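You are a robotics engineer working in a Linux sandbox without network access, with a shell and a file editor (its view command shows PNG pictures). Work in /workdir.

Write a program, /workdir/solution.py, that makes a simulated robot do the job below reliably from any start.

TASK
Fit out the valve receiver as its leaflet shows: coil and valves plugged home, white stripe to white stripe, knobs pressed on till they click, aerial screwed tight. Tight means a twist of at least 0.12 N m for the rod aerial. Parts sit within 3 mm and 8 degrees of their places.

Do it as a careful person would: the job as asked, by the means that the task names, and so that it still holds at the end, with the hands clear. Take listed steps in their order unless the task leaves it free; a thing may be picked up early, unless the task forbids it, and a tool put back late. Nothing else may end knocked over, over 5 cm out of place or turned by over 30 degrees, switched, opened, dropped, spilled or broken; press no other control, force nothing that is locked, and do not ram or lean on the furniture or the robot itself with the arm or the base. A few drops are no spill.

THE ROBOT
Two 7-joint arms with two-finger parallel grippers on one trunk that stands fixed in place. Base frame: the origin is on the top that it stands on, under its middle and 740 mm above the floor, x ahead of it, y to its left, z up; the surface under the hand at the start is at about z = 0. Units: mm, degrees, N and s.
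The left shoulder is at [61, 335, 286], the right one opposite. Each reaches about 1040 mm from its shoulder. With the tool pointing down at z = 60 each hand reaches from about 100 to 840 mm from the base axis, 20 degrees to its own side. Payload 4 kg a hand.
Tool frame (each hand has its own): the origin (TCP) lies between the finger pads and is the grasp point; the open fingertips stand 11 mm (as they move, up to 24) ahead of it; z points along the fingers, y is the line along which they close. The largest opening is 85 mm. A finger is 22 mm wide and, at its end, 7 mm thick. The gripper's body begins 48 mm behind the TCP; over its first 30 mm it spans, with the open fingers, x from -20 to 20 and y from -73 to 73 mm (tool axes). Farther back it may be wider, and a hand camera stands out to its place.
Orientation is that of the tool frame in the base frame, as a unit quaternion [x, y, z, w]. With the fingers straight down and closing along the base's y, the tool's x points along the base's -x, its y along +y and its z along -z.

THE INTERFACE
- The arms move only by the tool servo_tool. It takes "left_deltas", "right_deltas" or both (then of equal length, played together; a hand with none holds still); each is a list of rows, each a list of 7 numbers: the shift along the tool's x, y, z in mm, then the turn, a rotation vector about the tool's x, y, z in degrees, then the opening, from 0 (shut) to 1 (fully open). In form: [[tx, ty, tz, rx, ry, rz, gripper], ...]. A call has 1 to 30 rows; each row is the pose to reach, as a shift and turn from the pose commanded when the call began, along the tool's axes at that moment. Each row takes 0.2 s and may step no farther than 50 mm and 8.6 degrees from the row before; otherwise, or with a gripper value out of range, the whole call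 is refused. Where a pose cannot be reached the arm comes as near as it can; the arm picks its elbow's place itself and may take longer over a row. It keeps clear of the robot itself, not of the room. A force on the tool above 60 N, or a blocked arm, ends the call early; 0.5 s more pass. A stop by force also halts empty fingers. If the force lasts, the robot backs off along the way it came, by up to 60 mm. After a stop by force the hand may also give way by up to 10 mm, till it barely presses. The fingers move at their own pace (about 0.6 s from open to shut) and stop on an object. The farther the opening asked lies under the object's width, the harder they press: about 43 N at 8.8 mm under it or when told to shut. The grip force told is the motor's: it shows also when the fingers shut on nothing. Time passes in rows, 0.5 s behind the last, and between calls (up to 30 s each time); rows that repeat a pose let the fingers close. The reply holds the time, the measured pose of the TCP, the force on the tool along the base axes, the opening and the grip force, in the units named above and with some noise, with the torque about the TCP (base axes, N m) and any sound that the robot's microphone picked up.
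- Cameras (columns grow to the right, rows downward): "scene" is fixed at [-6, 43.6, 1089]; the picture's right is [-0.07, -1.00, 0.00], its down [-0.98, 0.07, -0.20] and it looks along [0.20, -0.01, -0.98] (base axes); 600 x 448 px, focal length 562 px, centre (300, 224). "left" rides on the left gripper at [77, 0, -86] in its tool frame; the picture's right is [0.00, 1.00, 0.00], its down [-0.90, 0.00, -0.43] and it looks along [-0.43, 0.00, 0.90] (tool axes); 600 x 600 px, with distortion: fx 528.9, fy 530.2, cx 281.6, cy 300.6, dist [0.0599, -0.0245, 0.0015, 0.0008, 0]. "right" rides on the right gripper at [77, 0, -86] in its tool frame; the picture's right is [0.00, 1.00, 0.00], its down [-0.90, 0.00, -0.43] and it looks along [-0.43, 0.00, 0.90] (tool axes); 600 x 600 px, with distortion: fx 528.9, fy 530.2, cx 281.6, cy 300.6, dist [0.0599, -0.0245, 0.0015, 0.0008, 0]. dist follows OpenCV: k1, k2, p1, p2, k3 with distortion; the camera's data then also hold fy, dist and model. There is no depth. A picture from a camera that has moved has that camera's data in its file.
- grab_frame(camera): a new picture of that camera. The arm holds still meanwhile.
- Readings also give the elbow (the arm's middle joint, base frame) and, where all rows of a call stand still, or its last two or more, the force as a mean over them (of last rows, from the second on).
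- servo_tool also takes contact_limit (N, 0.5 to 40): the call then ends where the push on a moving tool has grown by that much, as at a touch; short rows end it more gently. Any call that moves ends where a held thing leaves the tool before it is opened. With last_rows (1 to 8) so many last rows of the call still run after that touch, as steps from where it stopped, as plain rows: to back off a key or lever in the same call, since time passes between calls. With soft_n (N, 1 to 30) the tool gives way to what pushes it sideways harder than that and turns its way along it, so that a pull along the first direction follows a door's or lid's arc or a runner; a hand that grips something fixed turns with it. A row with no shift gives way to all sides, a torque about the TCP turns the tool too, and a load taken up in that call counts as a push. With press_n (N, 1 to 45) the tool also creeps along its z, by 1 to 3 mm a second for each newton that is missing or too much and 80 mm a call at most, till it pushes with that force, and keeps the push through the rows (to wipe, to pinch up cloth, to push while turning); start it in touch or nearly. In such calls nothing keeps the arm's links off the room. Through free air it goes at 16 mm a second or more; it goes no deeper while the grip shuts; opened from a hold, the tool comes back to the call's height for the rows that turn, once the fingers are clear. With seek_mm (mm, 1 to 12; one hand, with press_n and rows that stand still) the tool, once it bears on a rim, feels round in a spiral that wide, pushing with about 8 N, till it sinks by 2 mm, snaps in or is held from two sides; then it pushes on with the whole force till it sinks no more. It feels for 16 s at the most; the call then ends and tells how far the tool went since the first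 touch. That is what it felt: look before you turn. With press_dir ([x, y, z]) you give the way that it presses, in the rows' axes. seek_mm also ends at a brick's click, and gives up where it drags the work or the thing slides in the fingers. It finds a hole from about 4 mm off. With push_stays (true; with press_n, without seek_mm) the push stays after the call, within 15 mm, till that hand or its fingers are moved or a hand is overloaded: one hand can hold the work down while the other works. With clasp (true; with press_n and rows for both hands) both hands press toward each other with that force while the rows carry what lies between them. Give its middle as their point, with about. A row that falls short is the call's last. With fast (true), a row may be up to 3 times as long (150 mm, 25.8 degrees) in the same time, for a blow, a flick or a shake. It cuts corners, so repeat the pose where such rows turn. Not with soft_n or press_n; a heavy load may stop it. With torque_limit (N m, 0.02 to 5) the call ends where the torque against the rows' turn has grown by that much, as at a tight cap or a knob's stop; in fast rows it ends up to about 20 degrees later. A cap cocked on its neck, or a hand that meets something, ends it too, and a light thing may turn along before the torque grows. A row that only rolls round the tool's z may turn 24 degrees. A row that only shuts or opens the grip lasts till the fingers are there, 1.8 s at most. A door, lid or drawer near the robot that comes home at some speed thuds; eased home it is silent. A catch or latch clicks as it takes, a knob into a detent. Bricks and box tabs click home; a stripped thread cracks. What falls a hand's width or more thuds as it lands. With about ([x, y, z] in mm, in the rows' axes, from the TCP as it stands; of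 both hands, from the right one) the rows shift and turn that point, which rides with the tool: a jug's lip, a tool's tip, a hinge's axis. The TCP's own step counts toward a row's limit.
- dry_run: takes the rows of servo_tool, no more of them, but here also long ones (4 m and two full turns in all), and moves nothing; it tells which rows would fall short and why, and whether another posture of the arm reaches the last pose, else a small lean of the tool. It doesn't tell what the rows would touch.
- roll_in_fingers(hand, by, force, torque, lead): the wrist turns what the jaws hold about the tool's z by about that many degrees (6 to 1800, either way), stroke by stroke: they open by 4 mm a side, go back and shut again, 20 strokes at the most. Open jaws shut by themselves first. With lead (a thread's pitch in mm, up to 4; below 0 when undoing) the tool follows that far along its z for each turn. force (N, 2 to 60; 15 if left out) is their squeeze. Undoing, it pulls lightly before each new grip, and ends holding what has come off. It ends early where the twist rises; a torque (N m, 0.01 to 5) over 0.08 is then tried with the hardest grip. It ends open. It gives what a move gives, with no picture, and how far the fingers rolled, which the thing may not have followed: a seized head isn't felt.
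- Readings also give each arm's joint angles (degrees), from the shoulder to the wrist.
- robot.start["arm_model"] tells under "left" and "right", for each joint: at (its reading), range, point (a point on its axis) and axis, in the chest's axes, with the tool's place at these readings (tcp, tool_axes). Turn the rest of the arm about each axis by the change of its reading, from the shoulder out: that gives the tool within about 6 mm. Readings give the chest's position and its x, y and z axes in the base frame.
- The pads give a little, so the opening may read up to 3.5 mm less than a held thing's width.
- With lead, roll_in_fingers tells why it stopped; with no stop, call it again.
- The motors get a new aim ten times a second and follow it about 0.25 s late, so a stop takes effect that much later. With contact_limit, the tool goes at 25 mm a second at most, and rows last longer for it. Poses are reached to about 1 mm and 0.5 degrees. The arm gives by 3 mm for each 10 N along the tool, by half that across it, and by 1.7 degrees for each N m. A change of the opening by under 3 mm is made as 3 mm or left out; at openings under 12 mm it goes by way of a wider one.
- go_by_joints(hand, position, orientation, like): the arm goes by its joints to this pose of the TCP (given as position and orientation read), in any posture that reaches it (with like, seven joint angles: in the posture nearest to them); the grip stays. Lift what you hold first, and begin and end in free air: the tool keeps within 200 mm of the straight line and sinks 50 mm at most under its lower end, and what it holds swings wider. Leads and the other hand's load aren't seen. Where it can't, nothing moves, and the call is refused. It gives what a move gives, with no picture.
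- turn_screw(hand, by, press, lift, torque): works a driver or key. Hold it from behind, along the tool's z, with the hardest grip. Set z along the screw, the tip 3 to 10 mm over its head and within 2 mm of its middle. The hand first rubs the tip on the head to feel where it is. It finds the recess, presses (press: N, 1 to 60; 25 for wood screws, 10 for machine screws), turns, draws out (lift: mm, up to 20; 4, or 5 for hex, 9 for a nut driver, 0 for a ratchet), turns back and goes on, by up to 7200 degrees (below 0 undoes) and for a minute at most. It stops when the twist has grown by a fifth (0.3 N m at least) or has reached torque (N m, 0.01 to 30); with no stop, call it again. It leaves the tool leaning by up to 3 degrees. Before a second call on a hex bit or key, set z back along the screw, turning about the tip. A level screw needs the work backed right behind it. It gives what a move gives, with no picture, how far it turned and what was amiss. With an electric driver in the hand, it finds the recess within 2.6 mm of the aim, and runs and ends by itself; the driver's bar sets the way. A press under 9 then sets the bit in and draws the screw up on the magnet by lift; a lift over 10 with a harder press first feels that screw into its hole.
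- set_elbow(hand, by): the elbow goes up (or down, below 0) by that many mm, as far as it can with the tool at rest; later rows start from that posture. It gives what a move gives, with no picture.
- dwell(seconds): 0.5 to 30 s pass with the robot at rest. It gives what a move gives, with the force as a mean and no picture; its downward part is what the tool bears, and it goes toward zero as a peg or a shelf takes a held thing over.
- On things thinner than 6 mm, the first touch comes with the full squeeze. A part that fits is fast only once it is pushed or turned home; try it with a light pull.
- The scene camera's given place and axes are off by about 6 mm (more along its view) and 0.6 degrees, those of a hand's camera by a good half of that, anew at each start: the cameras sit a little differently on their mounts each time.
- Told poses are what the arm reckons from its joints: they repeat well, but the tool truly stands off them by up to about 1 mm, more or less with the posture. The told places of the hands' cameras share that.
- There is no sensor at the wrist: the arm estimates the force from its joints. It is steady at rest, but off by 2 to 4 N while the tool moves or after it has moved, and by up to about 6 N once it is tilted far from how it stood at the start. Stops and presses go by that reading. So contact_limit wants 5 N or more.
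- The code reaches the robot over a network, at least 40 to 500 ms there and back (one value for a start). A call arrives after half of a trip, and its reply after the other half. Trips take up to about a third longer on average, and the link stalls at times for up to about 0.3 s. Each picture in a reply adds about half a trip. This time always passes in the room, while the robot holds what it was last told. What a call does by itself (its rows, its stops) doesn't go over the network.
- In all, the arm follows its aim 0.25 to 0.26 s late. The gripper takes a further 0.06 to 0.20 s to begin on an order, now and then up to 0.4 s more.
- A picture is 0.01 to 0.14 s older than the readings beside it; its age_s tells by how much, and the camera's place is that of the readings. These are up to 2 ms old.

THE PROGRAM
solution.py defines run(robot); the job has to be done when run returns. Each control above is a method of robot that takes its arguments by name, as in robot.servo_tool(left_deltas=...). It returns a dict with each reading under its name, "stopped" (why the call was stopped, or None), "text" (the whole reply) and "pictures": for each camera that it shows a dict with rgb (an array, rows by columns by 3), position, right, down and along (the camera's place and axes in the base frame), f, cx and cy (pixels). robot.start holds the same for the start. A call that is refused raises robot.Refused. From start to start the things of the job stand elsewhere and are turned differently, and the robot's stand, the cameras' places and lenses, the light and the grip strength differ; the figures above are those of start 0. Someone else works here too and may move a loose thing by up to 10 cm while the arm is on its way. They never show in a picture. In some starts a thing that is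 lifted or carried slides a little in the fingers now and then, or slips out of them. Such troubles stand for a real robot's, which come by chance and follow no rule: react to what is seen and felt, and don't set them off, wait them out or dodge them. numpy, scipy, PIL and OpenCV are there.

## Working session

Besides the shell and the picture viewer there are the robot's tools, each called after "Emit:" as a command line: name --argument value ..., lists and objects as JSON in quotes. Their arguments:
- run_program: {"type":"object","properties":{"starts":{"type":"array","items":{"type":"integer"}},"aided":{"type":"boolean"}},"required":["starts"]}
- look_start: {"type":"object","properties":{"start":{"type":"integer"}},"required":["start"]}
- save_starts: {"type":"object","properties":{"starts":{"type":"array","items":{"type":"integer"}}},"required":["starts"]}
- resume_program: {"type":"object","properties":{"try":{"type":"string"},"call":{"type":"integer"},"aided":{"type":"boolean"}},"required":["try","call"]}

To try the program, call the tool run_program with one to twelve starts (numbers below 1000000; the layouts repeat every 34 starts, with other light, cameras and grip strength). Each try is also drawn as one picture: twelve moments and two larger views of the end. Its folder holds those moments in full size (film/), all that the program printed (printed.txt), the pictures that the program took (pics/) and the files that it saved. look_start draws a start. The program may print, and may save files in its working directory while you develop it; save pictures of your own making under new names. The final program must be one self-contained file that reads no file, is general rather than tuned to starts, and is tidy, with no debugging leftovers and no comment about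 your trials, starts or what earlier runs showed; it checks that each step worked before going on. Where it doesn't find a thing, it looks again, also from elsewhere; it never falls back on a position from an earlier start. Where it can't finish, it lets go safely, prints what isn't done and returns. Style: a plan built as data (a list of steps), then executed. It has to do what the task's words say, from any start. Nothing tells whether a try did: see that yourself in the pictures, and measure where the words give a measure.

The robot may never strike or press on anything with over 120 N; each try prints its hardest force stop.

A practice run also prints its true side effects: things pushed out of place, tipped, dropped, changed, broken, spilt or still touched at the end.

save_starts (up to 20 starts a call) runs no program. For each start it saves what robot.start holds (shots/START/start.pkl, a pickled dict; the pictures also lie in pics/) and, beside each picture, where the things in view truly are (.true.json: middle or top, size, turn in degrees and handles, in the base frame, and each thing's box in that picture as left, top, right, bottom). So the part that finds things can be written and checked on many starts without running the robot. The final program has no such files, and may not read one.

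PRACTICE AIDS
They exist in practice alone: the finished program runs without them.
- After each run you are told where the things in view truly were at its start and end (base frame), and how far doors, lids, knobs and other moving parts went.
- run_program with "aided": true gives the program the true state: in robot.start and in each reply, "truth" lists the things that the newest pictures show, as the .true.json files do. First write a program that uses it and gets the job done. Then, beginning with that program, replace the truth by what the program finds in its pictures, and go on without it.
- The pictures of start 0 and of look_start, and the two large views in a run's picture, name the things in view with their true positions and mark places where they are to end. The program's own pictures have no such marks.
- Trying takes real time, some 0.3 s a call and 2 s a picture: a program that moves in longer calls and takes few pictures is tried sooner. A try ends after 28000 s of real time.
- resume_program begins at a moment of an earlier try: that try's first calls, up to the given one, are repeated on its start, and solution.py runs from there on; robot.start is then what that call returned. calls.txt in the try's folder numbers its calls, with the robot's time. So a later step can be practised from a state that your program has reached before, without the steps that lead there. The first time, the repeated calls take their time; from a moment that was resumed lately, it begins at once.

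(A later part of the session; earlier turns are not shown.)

```bash
cd /workdir && cat dev/s7_grasp.py dev/wrap.py dev/mk.py; cat tmp/L
```

```text
# ---------------------------------------------------------------------------------------------
# Choosing where and how to hold
# ---------------------------------------------------------------------------------------------

APPROACH = 60.0
SHOVE_GAP = 7.0  # between a part's end and the fingers that come down beside it
STAGE = np.array([350.0, 0.0, 275.0])  # where the hands meet


@dataclass
class Grasp:
    hand: Hand
    tool: np.ndarray
    width: float
    opening: float
    cost: float
    shove: np.ndarray = None  # where set, the shut fingertips only make this move against the part
    rolls: bool = False  # whether they then press on its back, and not against its end

    def above(self):
        """Where the straight approach along the fingers begins."""
        return self.tool @ shift(z=-APPROACH)

    def hover(self):
        return shift(z=max(30.0, CRUISE + 25 - self.above()[2, 3])) @ self.above()

    def stops(self):
        return [self.hover(), self.above(), self.tool]

    def way(self):
        """Poses that the hand passes as it comes down and as it lifts the part."""
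        return ([between(self.tool, self.above(), share) for share in (0.15, 0.3, 0.6, 1)]
                + [between(self.above(), self.hover(), share) for share in (0.25, 0.5, 1)]
                + [shift(z=rise) @ self.tool for rise in (12, 25, 50, 100)])


def grip_pose(height, azimuth, pitch, depth, width):
    """The tool's pose on a part: from above at pitch 0, from the side at 90, the tips so deep past its axis."""
    return shift(z=height) @ turn(z=azimuth) @ turn(y=180 + pitch) @ shift(z=depth - fingertip(width))


def crown_grip(part, azimuth, pitch=0.0):
    width = part.width(part.crown, part.crown + 37)
    return grip_pose(part.crown + 8, azimuth, pitch, 8, width), width


def side_grip(part, height, roll, lean, side, depth):
    width = part.width(height - 11, height + 11)
    return grip_pose(height, roll + 180 * side, (90 + lean) * (1 - 2 * side), depth, width), width


def grips_on(part, place, anywhere):
    """Ways to hold a resting part: their awkwardness, the tool's pose and the width between the pads."""
    if not lying(place):
        place = place if upright(place) else part.turned_over(place)
        for azimuth, pitch, rise in itertools.product(range(0, 360, 15), (0, 8, -8, 16, -16, 24, -24), (0, 3, 6)):
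            grip, width = crown_grip(part, azimuth, pitch)
            yield abs(pitch) / 2 + 2 * rise, place @ shift(z=rise) @ grip, width
        return
    place = frame(place[:3, 3], place[:3, 2], UP)
    heights = np.arange(6, part.length - 12, 12) if anywhere else part.waist + np.array([0, -4, 3])
    for height, roll, lean, side, depth in itertools.product(heights, (0, 12, -12, 24, -24, 36, -36),
                                                             (0, 12, -12, 24, -24, 36, -36), (0, 1), (10, 7, 4)):
        grip, width = side_grip(part, height, roll, lean, side, depth)
        off = abs(height - part.middle) / 10 if anywhere else abs(height - part.waist) / 3
        yield off + (abs(roll) + abs(lean)) / 6 + (10 - depth) / 2 + (1 - side), place @ grip, width


def crowding(gap, wanted):
    """The cost of having less room than is wanted; without end where there is none."""
    return np.where(gap > 0.7, 30 * np.clip(1 - gap / wanted, 0, 1) ** 2, np.inf)


def detour(hand, tool, before):
    """Prefers the nearer arm, and a grasp like the one that a hand is already set for."""
    reach = (np.linalg.norm(tool[:3, 3] - hand.arm.shoulder) / 170) ** 2
    if before is None:
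        return reach
    return reach + (min(8.0, sum(apart(before.tool, tool)) / 8) if hand is before.hand else 14.0)


def first_feasible(grasps, things, failed):
    """The least awkward of the grasps that has not failed yet and that its arm can make, or None."""
    best = None
    for grasp in grasps:
        grasp.cost += 4 * sum(other.hand is grasp.hand for other in failed)
    for grasp in sorted(grasps, key=lambda grasp: grasp.cost)[:600]:
        if best and grasp.cost > best.cost:
            break
        if any(other.hand is grasp.hand and max(apart(other.tool, grasp.tool)) < 13 for other in failed):
            continue
        grasp.cost += crowding(clearance(placed(hand_balls(round(grasp.opening)), grasp.way()), things, 10).min(), 8.0)
        if grasp.cost < (best.cost if best else np.inf) and grasp.hand.can_pass(grasp.stops()):
            best = grasp
    return best


def things_around(part, hand):
    return hand.scene.obstacles(part) + MAST + hand.arm.base() + hand.other.arm.base()


def best_grasp(part, place, hands, anywhere, failed, before):
    """The best grasp on a loose part that one of the hands can make with room to spare, or None."""
    floor, things = TABLE + moved(BOARD_SOLIDS[:1], hands[0].scene.board), things_around(part, hands[0])
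    grips, grasps = list(grips_on(part, place, anywhere)), []
    for width in {grip[2] for grip in grips}:
        costs, tools, _ = map(np.array, zip(*(grip for grip in grips if grip[2] == width)))
        costs = costs + crowding(clearance(placed(hand_balls(round(width)), tools), floor, 4), 3.0)
        costs = costs + crowding(clearance(placed(balls(PALM), tools), moved(part.solids, place), 6), 5.0)
        tools, costs = tools[costs < np.inf], costs[costs < np.inf]
        for spare in (20, 13, 8) if len(tools) else ():
            body = placed(hand_balls(round(width + spare)), tools)
            totals = (costs + 60 / spare + crowding(clearance(body, things, 10), 8.0)
                      + crowding(clearance(body, floor, 4), 2.0))
            grasps += [Grasp(hand, tool, width, width + spare, total + detour(hand, tool, before))
                       for hand in hands for tool, total, near in zip(tools, totals, hand.arm.reaches(tools))
                       if near and total < np.inf]
    return first_feasible(grasps, things, failed)


def freeing_move(part, place, way, hands, things):
    """How far a lying part should go along a direction to give the fingers room, and the room that it gives."""
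    distances = np.arange(0, 91, 6.0)
    places = np.array([pose(distance * way) @ place for distance in distances])
    gaps = clearance(placed(part.balls, places), things, 10)
    free = np.minimum.accumulate(gaps) > min(gaps[0], 0) - 1.5
    grips, widths = zip(*(side_grip(part, part.waist, roll, lean, side, 10)
                          for roll, lean, side in itertools.product((0, 12, -12), (0, 24, -24), (0, 1))))
    tools = places[free, None] @ np.array(grips)
    rooms = clearance(placed(hand_balls(round(widths[0] + 13)), tools), things, 12)
    rooms = np.where(np.any([hand.arm.reaches(tools) for hand in hands], 0), rooms, -30).max(1)
    best = np.argmax(rooms - distances[free] / 20)
    return distances[best] * (rooms[best] > rooms[0] + 2), rooms[best]


def shoves_on(part, place, way, distance, half):
    """Ways to move a lying part with fingertips that are twice half long: awkwardness, their place and their move."""
    along = way @ place[:3, 2]
    if abs(along) > 0.5:
        rows = placed(part.balls, place)
        end = apply(place, part.length * (along < 0) * UP)
        tips = end + way * ((rows[:, :3] @ way).min() - end @ way - half - SHOVE_GAP)
        yield distance / 10, np.r_[tips[:2], max(end[2] - 5, rows[:, 2].min() + 4)], distance + SHOVE_GAP
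        return
    for height, ahead in itertools.product(range(12, round(part.length) - 18, 10), (-3, 3)):
        top, rolled = apply(place, (part.width(height - 8, height + 8) / 2, 0, height)), min(half - ahead, distance)
        yield 4 * distance / rolled + abs(height - part.middle) / 5, top + ahead * way, 2 * rolled


def best_shove(part, place, hands, failed, before):
    """The best way to move a lying part that is hemmed in out into the open, or None."""
    things, place, grasps = things_around(part, hands[0]), frame(place[:3, 3], place[:3, 2], UP), []
    for axis, sense in itertools.product((1, 2), (1, -1)):
        way = sense * unit(place[:3, axis] * (1, 1, 0))
        distance, room = freeing_move(part, place, way, hands, things)
        leans = [(0, 0), (14, 0), (-14, 0), (0, 14), (0, -14)] if distance else []
        for yaw, lean in itertools.product(range(0, 360, 90), leans):
            for cost, tips, move in shoves_on(part, place, way, distance, 7 if yaw % 180 else 11):
                tool = frame(tips, -UP, way) @ turn(z=yaw) @ turn(*lean) @ shift(z=-fingertip(0))
                passed = [pose(share * move * way) @ tool for share in (0, 0.5, 1)]
                gap = clearance(placed(hand_balls(0), passed), things, 6).min()
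                cost += 0.7 * (12 - room) + 3 * any(lean) + crowding(gap, 5.0)
                grasps += [Grasp(hand, tool, 0, 0, cost + detour(hand, tool, before), move * way, axis == 1)
                           for hand in hands if cost < np.inf and hand.arm.reaches(np.array(passed)).all()]
    return first_feasible(grasps, things, failed)


def meetings(giver):
    """Poses of the giver at which the two hands would stand in a V, the held part's crown towards the taker."""
    fingers, crown = inverse(giver.hold)[:3, 2], -UP
    down = fingers + crown if lying(giver.hold) else inverse(giver.hold)[:3, :3] @ (-1, giver.sign, 0)
    part_v = frame(giver.held_at() * UP, fingers - crown, down)
    for swing, lean in sorted(itertools.product((0, 15, -15), repeat=2), key=lambda pair: np.abs(pair).sum()):
        stage_v = frame(STAGE, (0, -giver.sign, 0), -UP) @ turn(x=swing) @ turn(y=lean)
        yield stage_v @ inverse(part_v) @ inverse(giver.hold)


def taking(giver, giver_pose, facing=(1, 0, 0)):
    """The best grasp on the crown of the part that the giver holds at this pose, or None."""
    taker, part, place = giver.other, giver.part, giver_pose @ giver.hold
    hand, solids = moved(finger_solids(giver.width) + PALM, giver_pose), giver.scene.solids() + MAST
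    grasps = []
    for azimuth in range(0, 360, 15):
        grip, width = crown_grip(part, azimuth)
        grasp = Grasp(taker, place @ grip, width, width + 24, 0)
        way = [grasp.tool @ shift(z=-back) for back in (0, 15, 30, 60)]
        gap = min(clearance(placed(hand_balls(round(opening)), way), hand + solids, 20).min()
                  for opening in (width, grasp.opening))
        grasp.cost = crowding(gap, 15.0) + angle_between(grasp.tool[:3, 0], facing) / 10
        grasps.append(grasp)
    return next((grasp for grasp in sorted(grasps, key=lambda grasp: grasp.cost) if grasp.cost < np.inf
                 and taker.posture([grasp.tool @ shift(z=-part.length - 15), grasp.tool], solids) is not None), None)


def roomiest(hand, tools, opening, part, height):
    """The tool's pose at a part's place that has the most room and that the arm reaches from so high above."""
    scene = hand.scene
    others = scene.part_solids(part) + moved(LEAFLET_SOLIDS, scene.leaflet) + MAST + hand.arm.base()

    def awkwardness(tool):
        way = [shift(z=rise) @ tool for rise in (0, 15, 30, 60, 90)]
        gap = clearance(placed(hand_balls(round(opening)), way), others, 15).min()
        return 30 * (1 - gap / 15) + angle_between(tool[:3, 0], heading(hand.arm.outward(tool[:3, 3]))) / 40

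    for tool in sorted(tools, key=awkwardness):
        if hand.posture([shift(z=height) @ tool, tool], hand.beyond_own_arm()) is not None:
            return tool
    raise Trouble(f"the {hand.side} arm does not reach the place of the {part.name}")


def upright_over(hand, part, height, opening):
    """The tool's pose on the axis of a part in its place, the fingertips at a height on it."""
    tips = hand.scene.seat(part) @ shift(z=height + fingertip(opening))
    return roomiest(hand, [tips @ turn(z=yaw) @ turn(y=180) for yaw in range(0, 360, 15)], opening + 12, part, 50)


def spot_for(hand):
    """The tool's pose for laying the held part on a free spot of the board, or standing it if held lengthwise."""
    part, scene, choices = hand.part, hand.scene, []
    back = -inverse(hand.hold)[:3, 2]
    rest = inverse(frame((0, 0, 0), back * (1, 1, 0), UP)) if lying(hand.hold) else turn(x=180 * (back[2] < 0))
    rest = shift(*-apply(rest, part.middle * UP)[:2]) @ rest
    rest = shift(z=BOARD_TOP - (placed(part.balls, rest) @ (0, 0, 1, -1)).min()) @ rest
    body = np.vstack([hand.body()[::3], hand_balls(round(hand.width + 20))[::3],
                      placed(balls([box((-38, -38, 5), (38, 38, 20), 7)]), hand.hold)])
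    things = scene.obstacles() + MAST + hand.arm.base() + hand.other.solids()
    for x, y in itertools.product(range(-125, 126, 25), range(-330, 331, 30)):
        tools = np.array([scene.board @ shift(x, y) @ turn(z=yaw) @ rest @ inverse(hand.hold)
                          for yaw in range(0, 360, 45)])
        gaps = clearance(placed(body, tools), things, 30)
        choices += [(abs(x) / 40 + abs(y) / 30 - gap, tool) for gap, tool in zip(gaps, tools)
                    if gap > 3 and hand.arm.reaches(tool)]
    for _, tool in sorted(choices, key=lambda choice: choice[0]):
        if hand.posture([hand.raised(tool), tool], hand.beyond_own_arm()) is not None:
            return tool
    raise Trouble(f"there is no free spot for the {part.name}")


# ======================= DEV ONLY =======================
import pickle as _pk, time as _time, traceback as _tb, builtins as _bi
np.set_printoptions(suppress=True, precision=1, linewidth=200)
_LOG = []; _T = [0.0]; _DEPTH = [0]; _STOP_AFTER = globals().get('_STOP_AFTER')
def log(*a): _LOG.append(f"{_T[0]:6.1f} " + '  ' * _DEPTH[0] + ' '.join(str(x) for x in a))
def _six(T): return np.r_[T[:3, 3], rotation_vector(T)]
class _Rec:
    def __init__(s, robot):
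        s.r = robot; s.start = robot.start; s.Refused = robot.Refused; s.calls = []; s.truth = {}
    def __getattr__(s, name):
        def call(**k):
            try: r = getattr(s.r, name)(**k)
            except s.Refused as e:
                s.calls.append((name, k, str(e))); log('REFUSED', name, e); raise
            _T[0] = r.get('t', _T[0])
            q = dict(r); q['pictures'] = {c: {a: b for a, b in p.items() if a != 'rgb'} for c, p in r.get('pictures', {}).items()}
            s.calls.append((name, k, q))
            if name == 'dry_run': log(f'#{len(s.calls)} dry', r['text'][-90:])
            elif name != 'grab_frame':
                h = k.get('hand') or ('left' if 'left_deltas' in k else 'right')
                extra = [l[:110] for l in r['text'].split('\n') if not l.startswith(('left', 'right', 'chest', 't:'))]
                opts = {a: b for a, b in k.items() if a in ('contact_limit', 'press_n', 'seek_mm', 'by', 'torque_limit')}
                log(f'#{len(s.calls)}', name[:5], h[0], np.array(r[h + '_position']), 'J', np.round(r[h + '_joint angles']).astype(int), 'F', np.array(r[h + '_force']), 'w', r[h + '_grip_width'], r[h + '_gripper_force'], 'tz', r[h + '_ft_torque'][2], opts or '', *extra)
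            else: log(f'#{len(s.calls)} pic', k['camera'])
            return r
        return call
def _trace(cls, name, after=None):
    f = getattr(cls, name)
    def g(*a, **k):
        lab = ' '.join(getattr(x, 'name', None) or getattr(x, 'side', '') for x in a if isinstance(x, (Part, Hand)))
        if after is None: log('>', name, lab); _DEPTH[0] += 1
        try: r = f(*a, **k)
        except Trouble as e:
            if not getattr(e, 'seen', 0): e.seen = 1; log('TROUBLE', e)
            raise
        finally:
            if after is None: _DEPTH[0] -= 1
        if after: log(name, lab, after(r, *a))
        return r
    g.__name__ = name; setattr(cls, name, g)
_fit0 = fit
FITS = []
def fit(shape, start, views, *a, **k):
    r = _fit0(shape, start, views, *a, **k); _fit0.last = r; FITS.append((shape, start, r, len(_LOG))); del FITS[:-1]; return r
def _sc(part, S, V): return f"{judge(part, S.loose[part], S.clear_of_others(part, V))[0]:.2f} {S.loose[part][:3, 3]} {np.round(S.loose[part][:3, 2] * 100).astype(int)}" if part in S.loose else '-'
for _n in 'find_receiver calibrate find_parts find_again close_in pick_up put_down hand_over inspect line_up push_home plug_in press_on screw_on clear_hands recover set_on_stud run_down tighten check_seats press_down look_twice'.split():
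    if hasattr(Job, _n): _trace(Job, _n)
_trace(Scene, 'find', lambda r, S, p, V, *a: f'{r} ' + _sc(p, S, V))
_trace(Scene, 'confirm', lambda r, S, p, V: f'{r} ' + _sc(p, S, V))
_trace(Scene, 'find_cabinet', lambda r, S, V: f'{r} {_six(S.cabinet) if r else 0}')
_trace(Scene, 'confirm_cabinet', lambda r, S, V: f'{_fit0.last.support:.2f} {_six(S.cabinet)}')
_trace(Job, 'choose_grasp', lambda g, J, p, *a: f'{g.hand.side} cost {g.cost:.0f} {"" if g.shove is None else (g.shove, g.rolls)} w {g.width:.0f}/{g.opening:.0f} at {g.tool[:3, 3]} lean {angle_between(g.tool[:3, 2], -UP):.0f} on part {(inverse(J.scene.loose[p]) @ g.tool)[:3, 3]}')
_trace(Job, 'check_hold', lambda r, J, h, *a: f'{h.hold[:3, 3]} {np.round(h.hold[:3, 2] * 100, 1)}')
_trace(Job, 'standing_proud', lambda r, J, h: _six(inverse(J.scene.seat(h.part)) @ h.pose @ h.hold))
_trace(Job, 'check_slip', lambda r, *a: np.round(np.array(r) * (1, 100, 100), 1))
_trace(Job, 'press_down', lambda r, *a: f'proud {r:.1f}')
_trace(Job, 'inspect', lambda r, J, h: f'{h.hold[:3, 3]} {np.round(h.hold[:3, 2] * 100, 1)}')
_sa0 = stripe_azimuth
def stripe_azimuth(*a):
    r = _sa0(*a); log('stripe', r); return r
PLAN[:] = [(n, getattr(Job, a.__name__), *r) for n, a, *r in PLAN]
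if _STOP_AFTER: del PLAN[_STOP_AFTER:]
#EXP
_run0 = run; _init0 = Job.__init__; JOB = []
def _init(s, r): _init0(s, r); JOB.append(s)
Job.__init__ = _init
def print(*a):
    log('PRINT', *a); _bi.print(f'[{_T[0]:.0f}]', *a)
def run(robot, save=True):
    rec = _Rec(robot); t0 = _time.process_time()
    try: _run0(rec)
    except Exception: print(_tb.format_exc()[-900:])
    finally:
        if save:
            open('log.txt', 'w').write('\n'.join(_LOG))
            st = dict(robot.start); st['pictures'] = {}
            S = JOB[0].scene
            _pk.dump(dict(start=st, calls=rec.calls, scene=(S.board, S.leaflet, S.cabinet, {p.name: T for p, T in S.loose.items()}), mounts=[h.mount for h in JOB[0].hands]), open('rec.pkl', 'wb'))
        _bi.print(f'cpu {_time.process_time() - t0:.0f} t {_T[0]:.0f}')
import glob,sys
src=''.join(open(f).read() for f in sorted(glob.glob('/workdir/dev/s[0-9]_*.py')))
open('/workdir/dev/sol.py','w').write(src)
mode=sys.argv[1] if len(sys.argv)>1 else ''
wrap=open('/workdir/dev/wrap.py').read()
if len(sys.argv)>2: wrap=wrap.replace('#EXP\n',open('/workdir/dev/exp.py').read()+open(sys.argv[2]).read())
dev=src+wrap
open('/workdir/dev/soldev.py','w').write(dev)
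if mode=='dev': open('/workdir/solution.py','w').write(dev)
if mode=='final': open('/workdir/solution.py','w').write(src)
#!/bin/bash
# L run start t0 t1 [width]
awk -v a=$3 -v b=$4 '$1>=a && $1<=b' /workdir/runs/$1_start$2/log.txt | sed -E 's/ +/ /g; s/\[ /[/g; s/ \]/]/g; s/contact_limit/cl/; s/stopped in row.*as was asked.*/STOP/' | cut -c1-${5:-140}
```

```bash
cd /workdir && grep -n "TROUBLE\|> push_home\|> press_down" runs/027_start10/log.txt | head -20; cat tmp/t30.py; cat tmp/exp1.py; cat dev/exp.py
```

```text
114: 239.8 > push_home silver valve
162: 311.5   > press_down right silver valve
178: 335.2     TROUBLE the silver valve does not go home
182: 336.3 > push_home silver valve
262: 434.7   > press_down right silver valve
278: 462.1     TROUBLE the silver valve does not go home
282: 463.2 > push_home silver valve
import re,sys,glob
for f in sorted(sum((glob.glob(f'runs/{r}_start*/log.txt') for r in sys.argv[1:]),[])):
    L=open(f).read().split('\n'); name=None; out=None
    for i,l in enumerate(L):
        m=re.search(r'> push_home (\w+)',l)
        if m: name=m[1]
        if 'standing_proud' in l and out is None and 'cl' in L[i-1].replace('contact_limit','cl') and 'servo' in L[i-1]:
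            v=[float(x) for x in re.search(r'\[(.*)\]',l)[1].split()]
            z0=float(re.search(r'\[(.*?)\]',L[i-1])[1].split()[2]); s=f'{f[5:-8]} {name} '
            for k in range(i-1,min(i+40,len(L))):
                if 'servo' in L[k]:
                    z=float(re.search(r'\[(.*?)\]',L[k])[1].split()[2]); F=[float(x) for x in re.search(r'F \[(.*?)\]',L[k])[1].split()]
                    if z-z0+v[2]>20 : break
                    s+=f'{z-z0+v[2]:.1f}/{F[2]:.0f}'+(f'~{(F[0]**2+F[1]**2)**.5:.0f}' if (F[0]**2+F[1]**2)>64 else '')+('*' if 'heard' in L[k] else '')+('S' if 'seek_mm' in L[k] else '')+' '
            if 'aerial' not in ' '.join(L[max(0,i-60):i]): print(s)
if _S in (13, 17, 9, 10): _plan((x_creep, SILVER), (P, SILVER))
if _S == 4: _plan((x_flip, CREAM_KNOB), (P, CREAM_KNOB), (x_flip, ORANGE_KNOB), (P, ORANGE_KNOB))
if _S == 5: _plan((x_drop, AERIAL), (Job.screw_on, AERIAL))
if _S == 29: _plan((P, COIL), (P, CLEAR))
if _S == 30: _plan((P, RED))
if _S == 8: _plan((x_drop, COIL), (P, COIL), (x_drop, CLEAR), (P, CLEAR), (x_drop, SILVER), (P, SILVER))
if _S < 0: del PLAN[1:]
if _S < 0: _bi.print(_os.getcwd(), _os.listdir('.'))
import os as _os, re as _re
_m = _re.search(r'start(\d+)', _os.getcwd()); _S = int(_m[1]) if _m else globals().get('_FORCE_S', -1)
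def x_creep(job, part):
    hand = job.fetch(part)
    for _ in range(2):
        job.inspect(hand); hand.other.park(); hand.park()
def x_flip(job, part):
    global right_way_round
    hand = job.fetch(part); keep = right_way_round
    right_way_round = lambda part, place, views: place
    try:
        hand.hold = part.turned_over(hand.hold); job.hand_over(hand); hand.withdraw(0); job.put_down(hand.other)
    finally: right_way_round = keep
    del job.scene.loose[part]
def x_drop(job, part, where=None):
    while job.holder(part) is None: job.pick_up(part)
    hand = job.holder(part)
    if where is not None:
        hand.other.park(); p = where(job.scene); hand.travel(hand.raised(pose(np.r_[p[:2], 100] - apply(hand.pose, (0, 0, 0)) * (1, 1, 1)) @ hand.pose, p[2]))
    hand.release(30); hand.withdraw(0); job.left.robot.dwell(seconds=2)
def _plan(*steps): PLAN[3:] = [('x', *s) for s in steps]
P = Job.push_home
```

```bash
cd /workdir && tmp/L 027 10 285 340 190; tmp/L 027 10 520 580 190
```

```text
 285.5 #92 servo r [228.7 -87.9 226.8] J [42 4 -14 118 0 57 28] F [0.5 -1.6 -2.] w 23.2 36.6 tz -0.06 
 285.5 #93 pic right
 285.5 check_slip right [0.5 50. 57.]
 285.5 confirm_cabinet 0.85 [294.9 -108.4 88.9 0.2 0.1 133.7]
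 286.9 #94 servo r [228.6 -88.5 210.7] J [42 6 -14 120 1 54 27] F [1. -0.5 -2.2] w 23.2 37.0 tz 0.06 
 289.8 #95 servo r [228.6 -88.6 193.7] J [42 7 -14 122 2 50 26] F [1. -1.3 -4.2] w 23.2 37.0 tz 0.04 {'cl': 6.0} STOP
 291.3 #96 servo r [228.7 -88.2 193.1] J [42 8 -14 122 2 50 26] F [0.7 -0.4 -0.5] w 23.2 36.7 tz 0.04 {'cl': 6.0} STOP
 291.3 standing_proud right [-0.1 -0.2 6.2 -0. -0.1 -0.]
 292.8 #97 servo r [227.9 -88.1 191.4] J [42 8 -14 122 2 50 26] F [-1.5 -0.4 4.1] w 23.2 36.9 tz 0.04 
 294.1 #98 servo r [227.5 -87.9 189.6] J [41 8 -14 123 1 49 27] F [-3. 0.1 8.6] w 23.2 36.6 tz 0.1 
 295.4 #99 servo r [227.4 -87.7 189.5] J [42 8 -14 123 1 49 27] F [-2.8 -0.9 11.1] w 23.2 36.9 tz 0.13 
 296.4 #100 servo r [227.4 -87.5 189.5] J [42 8 -14 123 1 49 27] F [-3.2 -1.4 13.7] w 23.2 36.6 tz 0.11 
 297.7 #101 servo r [227.8 -87.3 190.5] J [42 8 -14 123 1 49 27] F [-1.4 1.1 2.4] w 23.2 36.7 tz 0.12 
 297.7 standing_proud right [1.6 0.2 3.6 0.2 -0.3 -0.]
 297.7 standing_proud right [1.6 0.2 3.6 0.2 -0.3 -0.]
 297.7 standing_proud right [1.6 0.2 3.6 0.2 -0.3 -0.]
 299.2 #102 servo r [227.5 -87.6 189.6] J [42 8 -14 123 1 49 27] F [-3.2 -0.2 11.7] w 23.2 37.2 tz 0.03 
 300.7 #103 servo r [227.8 -86.8 189.7] J [42 8 -14 123 1 49 27] F [-4. -0.5 20.9] w 23.6 36.7 tz 0.02 
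 302.1 #104 servo r [228.5 -85.7 189.4] J [42 8 -14 123 1 49 27] F [-4.8 -1.4 30.3] w 23.6 36.8 tz 0.02 
 303.6 #105 servo r [228.6 -85.2 189.2] J [42 8 -14 123 2 48 26] F [-3.7 -2.5 37.2] w 23.6 36.9 tz 0.04 
 304.7 #106 servo r [228.7 -85.1 189.4] J [42 8 -14 123 2 48 26] F [-3.3 -1.4 36.8] w 23.6 36.7 tz 0.03 
 305.8 #107 servo r [228.5 -84.8 189.3] J [42 8 -14 123 2 48 26] F [-2.2 -2.2 39.] w 23.6 36.4 tz 0.05 
 307.6 #108 servo r [229.1 -87.4 189.9] J [42 8 -14 123 2 49 27] F [-0.4 2.9 2.6] w 23.6 36.5 tz 0.02 
 307.6 #109 pic right
 307.6 check_hold right [-3.5 -3.2 101.] [4.5 4.4 -99.8]
 307.6 standing_proud right [0.5 3.9 -0.2 3. -1.1 -0.]
 310.0 #110 servo r [229.2 -87.3 190.9] J [42 8 -14 123 2 49 26] F [0.1 1.1 -1.1] w 36.0 0.1 tz 0.0 
 311.5 #111 servo r [228. -87.9 218.2] J [41 5 -14 120 1 55 27] F [-0.5 0.7 -1.2] w 36.0 0.0 tz -0.08 
 311.5 > press_down right silver valve
 312.6 #112 servo r [228. -88.1 243.4] J [41 3 -14 116 0 60 28] F [1.3 0.3 -1.2] w 36.0 0.1 tz 0.03 
 314.1 #113 servo r [228. -88. 243.3] J [41 3 -14 116 0 60 28] F [1.3 0.3 -1.1] w 0.0 29.0 tz 0.02 
 316.2 #114 go_by r [228.5 -85.9 257.1] J [42 2 -14 114 0 63 3] F [0.3 1.3 -1.4] w 0.0 29.8 tz -0.01 
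 317.3 #115 servo r [228.6 -87. 226.2] J [42 5 -14 118 1 58 3] F [0.4 -0.5 -0.5] w 0.0 30.0 tz 0.11 
 320.3 #116 servo r [228.7 -86.1 210.7] J [42 6 -14 120 2 54 2] F [1.2 -2.1 1.8] w 0.0 26.9 tz -0.06 {'cl': 6.0} STOP
 321.7 #117 servo r [228.8 -86. 210.9] J [42 6 -14 120 2 54 2] F [-0.2 -2. 0.8] w 0.0 26.8 tz -0.03 {'cl': 6.0} STOP
 323.2 #118 servo r [229.1 -85.8 209.7] J [42 6 -14 120 2 54 2] F [-0.6 -2.2 7.4] w 0.0 27.1 tz -0.03 
 324.6 #119 servo r [229.7 -85.1 209.6] J [42 6 -14 120 2 53 2] F [0.2 -3.1 16.8] w 0.0 26.5 tz -0.03 
 326.1 #120 servo r [230.4 -83.9 209.4] J [42 6 -14 120 2 53 1] F [-1.5 -3.9 26.3] w 0.0 27.2 tz -0.02 
 327.6 #121 servo r [230.8 -83.4 209.1] J [42 6 -14 120 2 53 1] F [-1.8 -3.4 35.5] w 0.0 27.1 tz -0.03 
 329.1 #122 servo r [231.3 -82.9 209.] J [42 6 -14 120 2 53 1] F [-1.3 -3. 41.7] w 0.0 27.3 tz -0.07 
 330.6 #123 servo r [231.9 -81.9 208.8] J [42 6 -14 120 2 52 1] F [-1.6 -3.7 48.4] w 0.0 26.5 tz -0.1 
 331.6 #124 servo r [232. -81.7 208.7] J [42 6 -14 121 2 52 1] F [-1. -2.3 50.2] w 0.0 27.0 tz -0.11 
 333.7 #125 servo r [228.9 -85.9 209.5] J [42 6 -14 120 2 54 2] F [-1. -1.5 7.1] w 0.0 26.9 tz 0.03 
 335.2 #126 servo r [228.2 -87.1 236.4] J [41 4 -14 117 1 59 3] F [1. 0.3 -1.4] w 0.0 29.8 tz -0.12 
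 335.2 TROUBLE the silver valve does not go home
 335.2 PRINT Trouble: the silver valve does not go home.
 335.2 > recover 
 336.3 #127 servo r [228.7 -86.3 243.4] J [41 4 -14 116 1 61 3] F [1.4 0.1 -1.7] w 0.0 29.6 tz -0.07 
 336.3 > push_home silver valve
 336.3 > pick_up silver valve
 336.3 > close_in silver valve
 336.3 choose_grasp silver valve right cost 6 w 22/42 at [228.5 -86.5 190.8] lean 0 on part [-0. 0. 98.8]
 338.3 #128 servo r [228.6 -86.4 243.5] J [41 4 -14 116 1 61 3] F [1.5 1. -1.8] w 42.5 0.0 tz -0.05 
 338.3 #129 dry every row is in reach
 338.3 #130 dry every row is in reach
 338.3 #131 dry every row is in reach
 338.3 > look_twice right
 526.9 #223 go_by r [250.3 -68.9 296.] J [19 1 -13 112 -25 68 24] F [1.2 -0.8 -2.] w 23.2 36.2 tz 0.18 
 534.1 #224 go_by r [228.5 -85.4 288.4] J [40 1 -15 110 0 70 -102] F [0.4 -0.6 -1.] w 23.2 36.5 tz 0.01 
 534.1 #225 pic right
 534.1 check_slip right [1.1 52.2 54.6]
 534.1 confirm_cabinet 0.87 [295.3 -108.2 89.5 -0. 0.3 133.6]
 535.6 #226 servo r [228.7 -86.2 228.3] J [41 5 -15 118 1 58 -103] F [1.3 -0.7 -1.3] w 23.2 36.7 tz 0.05 
 535.6 #227 pic right
 535.6 check_slip right [1.2 56.2 54.6]
 535.6 confirm_cabinet 0.83 [295.1 -108. 89.5 -0.1 0.3 133.7]
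 537.0 #228 servo r [228.3 -85.5 212.5] J [41 6 -15 120 2 54 -104] F [0.5 -0.6 -2.4] w 23.2 37.1 tz 0.03 
 540.0 #229 servo r [228.3 -85.9 197.1] J [41 8 -15 122 2 51 -104] F [1.3 -1. 2.1] w 23.2 36.8 tz 0.04 {'cl': 6.0} STOP
 541.7 #230 servo r [228. -85.9 194.2] J [41 8 -15 122 3 50 -105] F [1.2 -0.9 0.1] w 23.2 36.8 tz -0.06 {'cl': 6.0} STOP
 543.1 #231 servo r [227.8 -85.5 193.3] J [42 8 -15 122 3 50 -105] F [2.5 -0.1 -0.8] w 23.2 36.6 tz -0.04 {'cl': 6.0} STOP
 543.1 standing_proud right [0.3 0.3 4.8 -0. 0.1 0.2]
 544.6 #232 servo r [226.4 -86. 190.8] J [41 9 -15 122 2 51 -104] F [0.7 -2.4 5.5] w 23.2 36.8 tz -0.01 
 545.9 #233 servo r [226.6 -85.8 190.4] J [41 9 -15 122 2 51 -105] F [-0.2 -3. 10.9] w 23.2 37.0 tz 0.03 
 546.9 #234 servo r [226.5 -85.6 190.2] J [41 9 -15 122 2 50 -104] F [-1.1 -2.7 13.6] w 23.2 36.7 tz 0.03 
 548.0 #235 servo r [226.7 -85.8 190.5] J [41 9 -15 122 2 50 -104] F [0.5 -1. 4.6] w 23.2 36.9 tz 0.05 
 548.0 standing_proud right [1.1 2.1 2. 0.4 -0.1 0.2]
 548.0 standing_proud right [1.1 2.1 2. 0.4 -0.1 0.2]
 548.0 standing_proud right [1.1 2.1 2. 0.4 -0.1 0.2]
 549.5 #236 servo r [226.6 -85.7 190.1] J [41 9 -15 122 2 50 -104] F [-1.4 -2. 13.5] w 23.2 36.9 tz -0.01 
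 551.0 #237 servo r [227. -86. 187.3] J [41 9 -15 122 2 50 -105] F [-1.4 -2.5 17.3] w 23.2 36.8 tz 0.06 
 552.4 #238 servo r [226.5 -85.6 186.5] J [42 9 -15 122 3 49 -105] F [-3. -3.9 27.1] w 23.2 36.9 tz 0.02 
 553.9 #239 servo r [226.2 -85.5 186.5] J [42 9 -15 122 3 49 -105] F [-2. -5.3 36.5] w 23.2 36.7 tz 0.04 
 555.0 #240 servo r [226.1 -85.7 186.4] J [42 9 -15 123 3 49 -105] F [-3.4 -4.2 38.7] w 23.2 36.2 tz 0.02 heard: snap
 556.7 #241 servo r [226.7 -85.5 186.6] J [42 9 -15 122 3 49 -105] F [0.7 -0.2 6.9] w 23.2 36.8 tz 0.03 
 558.6 #242 servo r [227.2 -85.5 187.3] J [42 8 -15 123 3 49 -105] F [1.8 -0.4 -1.] w 34.7 0.0 tz -0.05 
 560.0 #243 servo r [227.8 -85.8 214.8] J [41 6 -15 119 2 55 -103] F [-0.4 -0.3 0.2] w 34.7 0.0 tz -0.12 
 561.1 #244 servo r [228. -85.2 242.7] J [40 4 -15 116 1 61 -102] F [1.9 -0.3 -1.7] w 34.7 0.2 tz -0.14 
 561.1 PRINT The receiver is fitted out.
```

```bash
cd /workdir && python tmp/t30.py 025 027 | cut -c1-220
```

```text
025_start0 green 6.9/-1 6.6/6 4.9/9 4.1/11 4.0/12 4.1/3 3.9/12 2.7/19 -1.3/19* -1.3/4 -2.0/0 
025_start0 red 4.2/-1 3.9/7 2.9/11 2.7/12 2.8/3 2.6/13 -1.8/13* -1.7/2 -2.5/-0 
025_start1 green 4.7/-0 4.7/8 3.7/10 3.3/11 3.4/12 3.4/2 3.4/10 2.3/15 -1.6/18* -1.6/4 -2.6/1 
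025_start1 red 8.7/2 7.4/6 4.4/7 4.3/10 3.8/11 3.3/12 3.3/4 2.9/12 -1.9/11* -1.9/7 -2.0/1 
025_start1 gold 5.3/-0 5.1/7 3.9/11 3.7/12 3.6/4 3.6/11 -1.0/11* -1.0/4 -2.3/1 
025_start1 silver 5.8/1 5.7/8 4.5/11 4.3/11 4.0/13 4.0/4 4.0/12 3.0/16 -0.5/17* -0.5/4 -1.6/2 
025_start1 clear 5.9/1 5.8/6 5.4/9 4.8/11 4.6/12 4.7/4 4.7/9 4.0/16 -0.1/15* -0.2/4 -0.8/1 
025_start1 cream 0.4/3 0.3/10 0.2/12 0.3/5 0.2/12 0.1/20 -0.1/27 -0.9/31 -3.0/31 -5.1/30 -4.8/3 -6.4/0 
025_start10 green 8.3/-0 8.3/6 6.2/8 6.2/10 6.2/11 5.9/10 5.8/12 5.8/2 5.7/8 5.1/12 4.5/16 3.8/20 -0.2/22* -0.2/2 -1.4/-2 
025_start10 red 6.0/0 5.4/8 4.5/9 3.9/12 4.0/2 3.8/12 -0.3/10* -0.3/2 -1.5/0 
025_start10 gold 9.1/1 8.3/6 6.1/7 5.1/9 4.7/11 4.2/12 4.5/4 4.2/10 0.1/10* 0.1/4 0.0/-0 
025_start10 silver 8.5/-0 5.4/3 3.0/7 2.8/10 2.7/12 2.9/5 2.7/14 2.7/21 2.7/31 2.2/37 1.8/39 2.1/4 3.3/-1 
025_start10 silver 5.5/0 4.3/5 1.8/9 1.4/10 1.0/13 1.8/6 0.7/14 -2.8/15* -1.9/8 -1.2/0 
025_start13 red 6.3/-2 6.1/6 4.9/10 4.4/12 4.2/12 4.2/2 4.2/11 0.4/10* 0.4/3 -1.3/-0 
025_start13 gold 11.0/1 10.9/9 10.5/10 9.7/11 8.7/12 9.0/4 8.9/11 6.8/16 5.1/20 0.2/18* 0.2/3 -0.6/1 
025_start13 silver 4.7/3 4.7/9 4.6/11 4.6/13 4.6/7 4.6/15 4.6/21 4.6/29 4.1/33 4.0/37 3.9/35 3.9/39 4.1/5 
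025_start13 silver 6.1/1 5.6/8 4.9/9 4.1/11 3.9/12 3.9/2 3.9/11 -0.3/10* -0.3/3 -1.9/0 
025_start13 clear 6.5/0 6.5/6 6.1/10 6.1/12 6.1/1 6.1/8 5.2/14 0.3/11* 0.3/2 -0.1/-0 
025_start13 cream 1.8/7 1.8/12 1.8/10 1.6/18 1.5/26 1.1/31 -1.6/32 -3.6/32 -3.3/9 -3.3/2 
025_start13 orange 1.4/1 1.2/10 1.2/13 1.3/6 1.2/13 0.3/21* 0.4/3 0.3/-3 
025_start17 green 7.3/0 7.3/8 6.9/12 6.9/4 6.4/14 5.3/18 0.9/19* 0.9/4 0.9/1 
025_start17 red 6.0/1 5.8/8 5.2/9 4.7/10 3.8/12 3.8/3 3.8/10 -0.6/11* -0.6/4 -1.7/1 
025_start17 gold 5.2/1 5.2/7 4.5/10 4.1/13 4.1/2 4.1/10 3.3/16 -0.8/15* -0.8/2 -0.8/2 
025_start17 silver 5.7/3 4.5/9 4.0/10 2.0/9 1.9/12 1.9/5 1.5/13 -3.7/11* -3.7/5 -4.3/2 
025_start17 clear 4.9/2 4.9/10 4.6/11 3.7/13 3.6/6 3.4/14 -1.0/10* -1.0/4 -2.0/2 
025_start17 cream 0.7/4 0.6/11 0.6/14 0.6/6 0.5/16 0.3/26 -1.5/31* -1.6/6 -2.8/2 
025_start17 orange 1.1/5 1.0/11 1.0/13 1.1/4 1.0/13 0.9/22 0.2/29 -2.4/30 -4.4/32* -4.4/4 -4.4/1 
025_start2 red 9.5/1 9.5/11 9.5/13 9.5/2 9.5/13 9.3/23 9.0/29 7.5/34 6.8/36 4.1/33 4.0/37 4.0/39 4.4/2 
025_start2 red 10.9/2 10.8/9 10.8/13 10.9/4 11.0/8S 
025_start2 red 5.0/1 4.5/9 4.0/11 3.5/13 3.5/5 3.1/14 -1.3/13* -1.3/5 -2.2/3 
025_start2 gold 8.4/2 8.1/9 7.2/12 7.2/7 6.7/14 1.8/12* 1.8/6 0.6/5 
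025_start2 silver 3.7/2 3.7/8 3.1/12 3.1/4 3.0/12 -1.4/10* -1.4/4 -2.7/3 
025_start2 clear 5.0/0 4.8/8 4.0/9 3.5/12 3.5/4 3.5/12 2.4/16 -1.2/16* -1.2/3 -2.1/1 
025_start2 cream 0.6/3 0.4/10 0.4/12 0.5/4 0.4/12 0.2/20 0.1/28 -0.7/32 -2.6/33* -2.6/6 -3.7/4 
025_start2 orange 15.6/0 15.6/10 15.6/12 15.6/2 15.5/8S 
025_start29 green 10.7/0 10.4/8 9.9/10 9.6/12 7.9/10 7.8/12 7.8/3 7.8/11 7.1/16 6.3/22 5.3/29 1.1/28* 1.2/5 0.1/2 
025_start29 red 13.3/2 12.4/6 11.5/6 9.4/7 8.9/9 7.9/11 7.7/13 7.7/3 7.7/8 7.2/13 3.4/16* 3.4/5 3.3/0 
025_start29 gold 12.3/2 12.2/8 11.7/8 10.5/11 10.2/11 9.7/12 10.2/4 7.9/8~8S 7.8/14~8 7.5/20 7.2/26 6.9/30 6.5/35 6.1/36 5.9/37 1.1/32* 1.6/12~11 1.5/-1 
025_start29 silver 13.9/-1 13.0/6 11.3/8 9.2/8 9.1/12 9.1/4 8.7/11 7.2/12 3.2/14* 3.2/2 1.5/-0 
025_start3 green 10.4/0 9.1/9 8.5/10 7.9/11 6.3/8 6.2/13 6.3/2 6.2/13 5.0/20 3.5/27 -0.2/27* -0.1/3 -1.4/-0 
025_start3 red 5.6/0 5.6/9 5.0/10 4.5/12 4.5/2 4.5/10 0.2/9* 0.2/3 -1.2/0 
025_start3 gold 11.3/2 11.1/8 9.8/9 8.6/11 6.8/10 6.8/12 6.8/4 6.8/14 4.8/19 0.7/19* 0.7/4 -0.5/0 
025_start3 silver 4.3/-0 4.3/5 3.7/9 3.3/11 2.9/12 2.9/2 2.9/8 2.4/14 -1.1/14* -1.1/2 -1.9/0 
025_start3 clear 5.3/3 5.3/8 4.9/10 4.1/11 4.1/11 3.6/13 3.6/5 3.6/9 2.9/15 -1.1/14* -1.1/4 -2.1/2 
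025_start3 cream 0.7/3 0.4/12 0.5/5 0.3/14 -0.1/24 -1.4/30* -1.3/4 -2.6/0 
025_start6 green 10.4/1 10.3/8 8.1/9 7.7/12 7.7/4 7.7/11 6.6/19 2.1/19* 2.1/5 0.9/2 
025_start6 red 11.1/2 9.7/8 9.2/7 7.3/12 7.3/7 7.0/12 5.2/18 1.3/18* 1.4/6 1.3/1 
025_start6 silver 4.6/2 4.5/9 4.1/12 4.1/3 3.9/12 -0.6/9* -0.7/5 -1.0/1 
025_start6 clear 5.9/0 5.5/10 5.0/12 5.0/4 4.5/13 -0.7/10* -0.7/5 -1.8/2 
025_start6 cream 0.7/4 0.6/11 0.6/12 0.7/5 0.5/14 0.4/24 -0.5/30 -4.0/30 -3.9/5 -5.3/1 
025_start7 green 7.6/1 7.1/7 5.3/6 5.0/11 4.8/11 4.4/12 4.4/2 4.3/10 3.6/15 2.4/22 -1.1/20* -1.0/2 -2.3/-1 
025_start7 red 9.4/1 7.3/6 5.2/6 4.3/10 3.7/11 3.3/12 3.3/5 3.0/13 -1.4/12* -1.5/4 -1.6/-1 
025_start7 gold 8.6/-0 7.4/6 5.5/9 4.7/10 4.2/12 4.2/2 4.2/11 -0.7/9* -0.7/2 -2.1/-1 
025_start7 silver 5.4/2 5.4/8 4.7/9 4.1/10 4.0/12 4.0/4 4.0/9 3.2/15 -0.8/15* -0.8/2 -2.1/1 
025_start7 clear 6.2/1 5.8/7 5.4/9 4.8/11 4.7/11 4.4/13 4.4/3 4.4/10 3.6/15 -0.3/15* -0.2/3 -1.1/1 
025_start7 cream 0.7/1 0.5/8 0.4/10 0.4/12 0.6/2 0.5/9 -0.3/13* -0.3/1 -0.4/-2 
025_start7 orange 0.7/4 0.6/10 0.6/11 0.6/13 0.7/4 0.6/12 0.5/18 0.3/25 -0.3/31* -0.3/5 -0.3/2 
025_start9 red 6.4/0 6.1/7 5.5/9 5.0/10 4.6/12 4.6/3 4.6/10 4.1/14 -0.0/13* -0.0/2 -1.3/-1 
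025_start9 silver 4.7/-1 4.0/6 3.3/9 2.8/12 2.8/2 2.7/11 -1.7/9* -1.7/3 -2.8/-1 
025_start9 clear 7.4/-2 6.3/4 5.0/9 4.8/10 4.5/12 4.5/-0 4.6/8 0.3/7* 0.3/-1 0.2/-1 
025_start9 cream 0.7/2 0.6/7 0.6/10 0.6/12 0.7/3 0.6/9 0.5/15 0.4/20 0.3/25 -1.0/27 -3.9/28* -3.9/4 -5.3/-1 
027_start10 silver 6.2/-0 4.5/4 2.7/9 2.6/11 2.6/14 3.6/2 2.7/12 2.8/21 2.5/30 2.3/37 2.5/37 2.4/39 3.0/3 4.0/-1 
027_start10 silver 5.6/-1 4.5/6 3.1/8 2.5/11 2.4/14 3.3/4 2.0/10 1.8/19 1.4/29 1.2/36 1.1/37 1.1/39 1.8/2 0.7/1 
027_start10 silver 4.8/-1 2.3/6 1.9/11 1.7/14 2.0/5 1.6/14 -1.2/17 -2.0/27 -2.0/36 -2.1/39* -1.9/7 -1.2/-1 
027_start13 silver 10.3/4 10.2/8 8.6/9 6.4/9 6.4/12 6.4/7 5.9/13 0.8/10 -2.8/11* -2.8/6 -2.9/2 
027_start17 silver 7.2/1 7.2/9 7.2/11 7.1/12 7.2/4 7.2/11 5.7/15 0.7/12* 0.7/4 -0.2/1 
027_start29 green 9.1/0 8.7/7 8.1/9 7.7/12 7.7/3 4.7/7~13S 4.7/14~11 4.5/21~10 4.4/25~8 -1.0/24* -0.9/8~10 -1.0/-2 
027_start29 clear 10.2/0 9.5/5 7.6/3 5.9/7 5.5/11 5.4/11 4.7/12 4.7/-0 4.7/8 4.2/14 -0.3/16* -0.3/1 -1.5/-2 
027_start30 red 4.8/2 4.0/8 2.5/10 2.1/12 2.9/6 1.4/12 -2.1/14* -1.3/5 -0.9/-0 
027_start8 green 5.9/0 5.5/8 5.4/10 5.1/11 4.8/13 4.8/2 4.8/10 4.2/16 3.1/21 -0.7/21* -0.7/2 -1.9/-0 
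027_start8 clear 5.5/1 5.3/8 4.4/11 4.2/12 4.3/4 4.3/11 -0.1/12* -0.1/2 -1.2/1 
027_start8 silver 4.9/-0 4.9/8 4.5/9 4.5/11 4.1/13 4.1/2 4.1/8 0.2/8* 0.2/1 -1.0/-1 
027_start9 silver 9.8/2 9.1/8 6.3/6 6.1/9 5.8/11 5.2/12 5.1/3 5.1/10 3.7/15 -0.0/16* -0.0/2 -2.2/-0 
```

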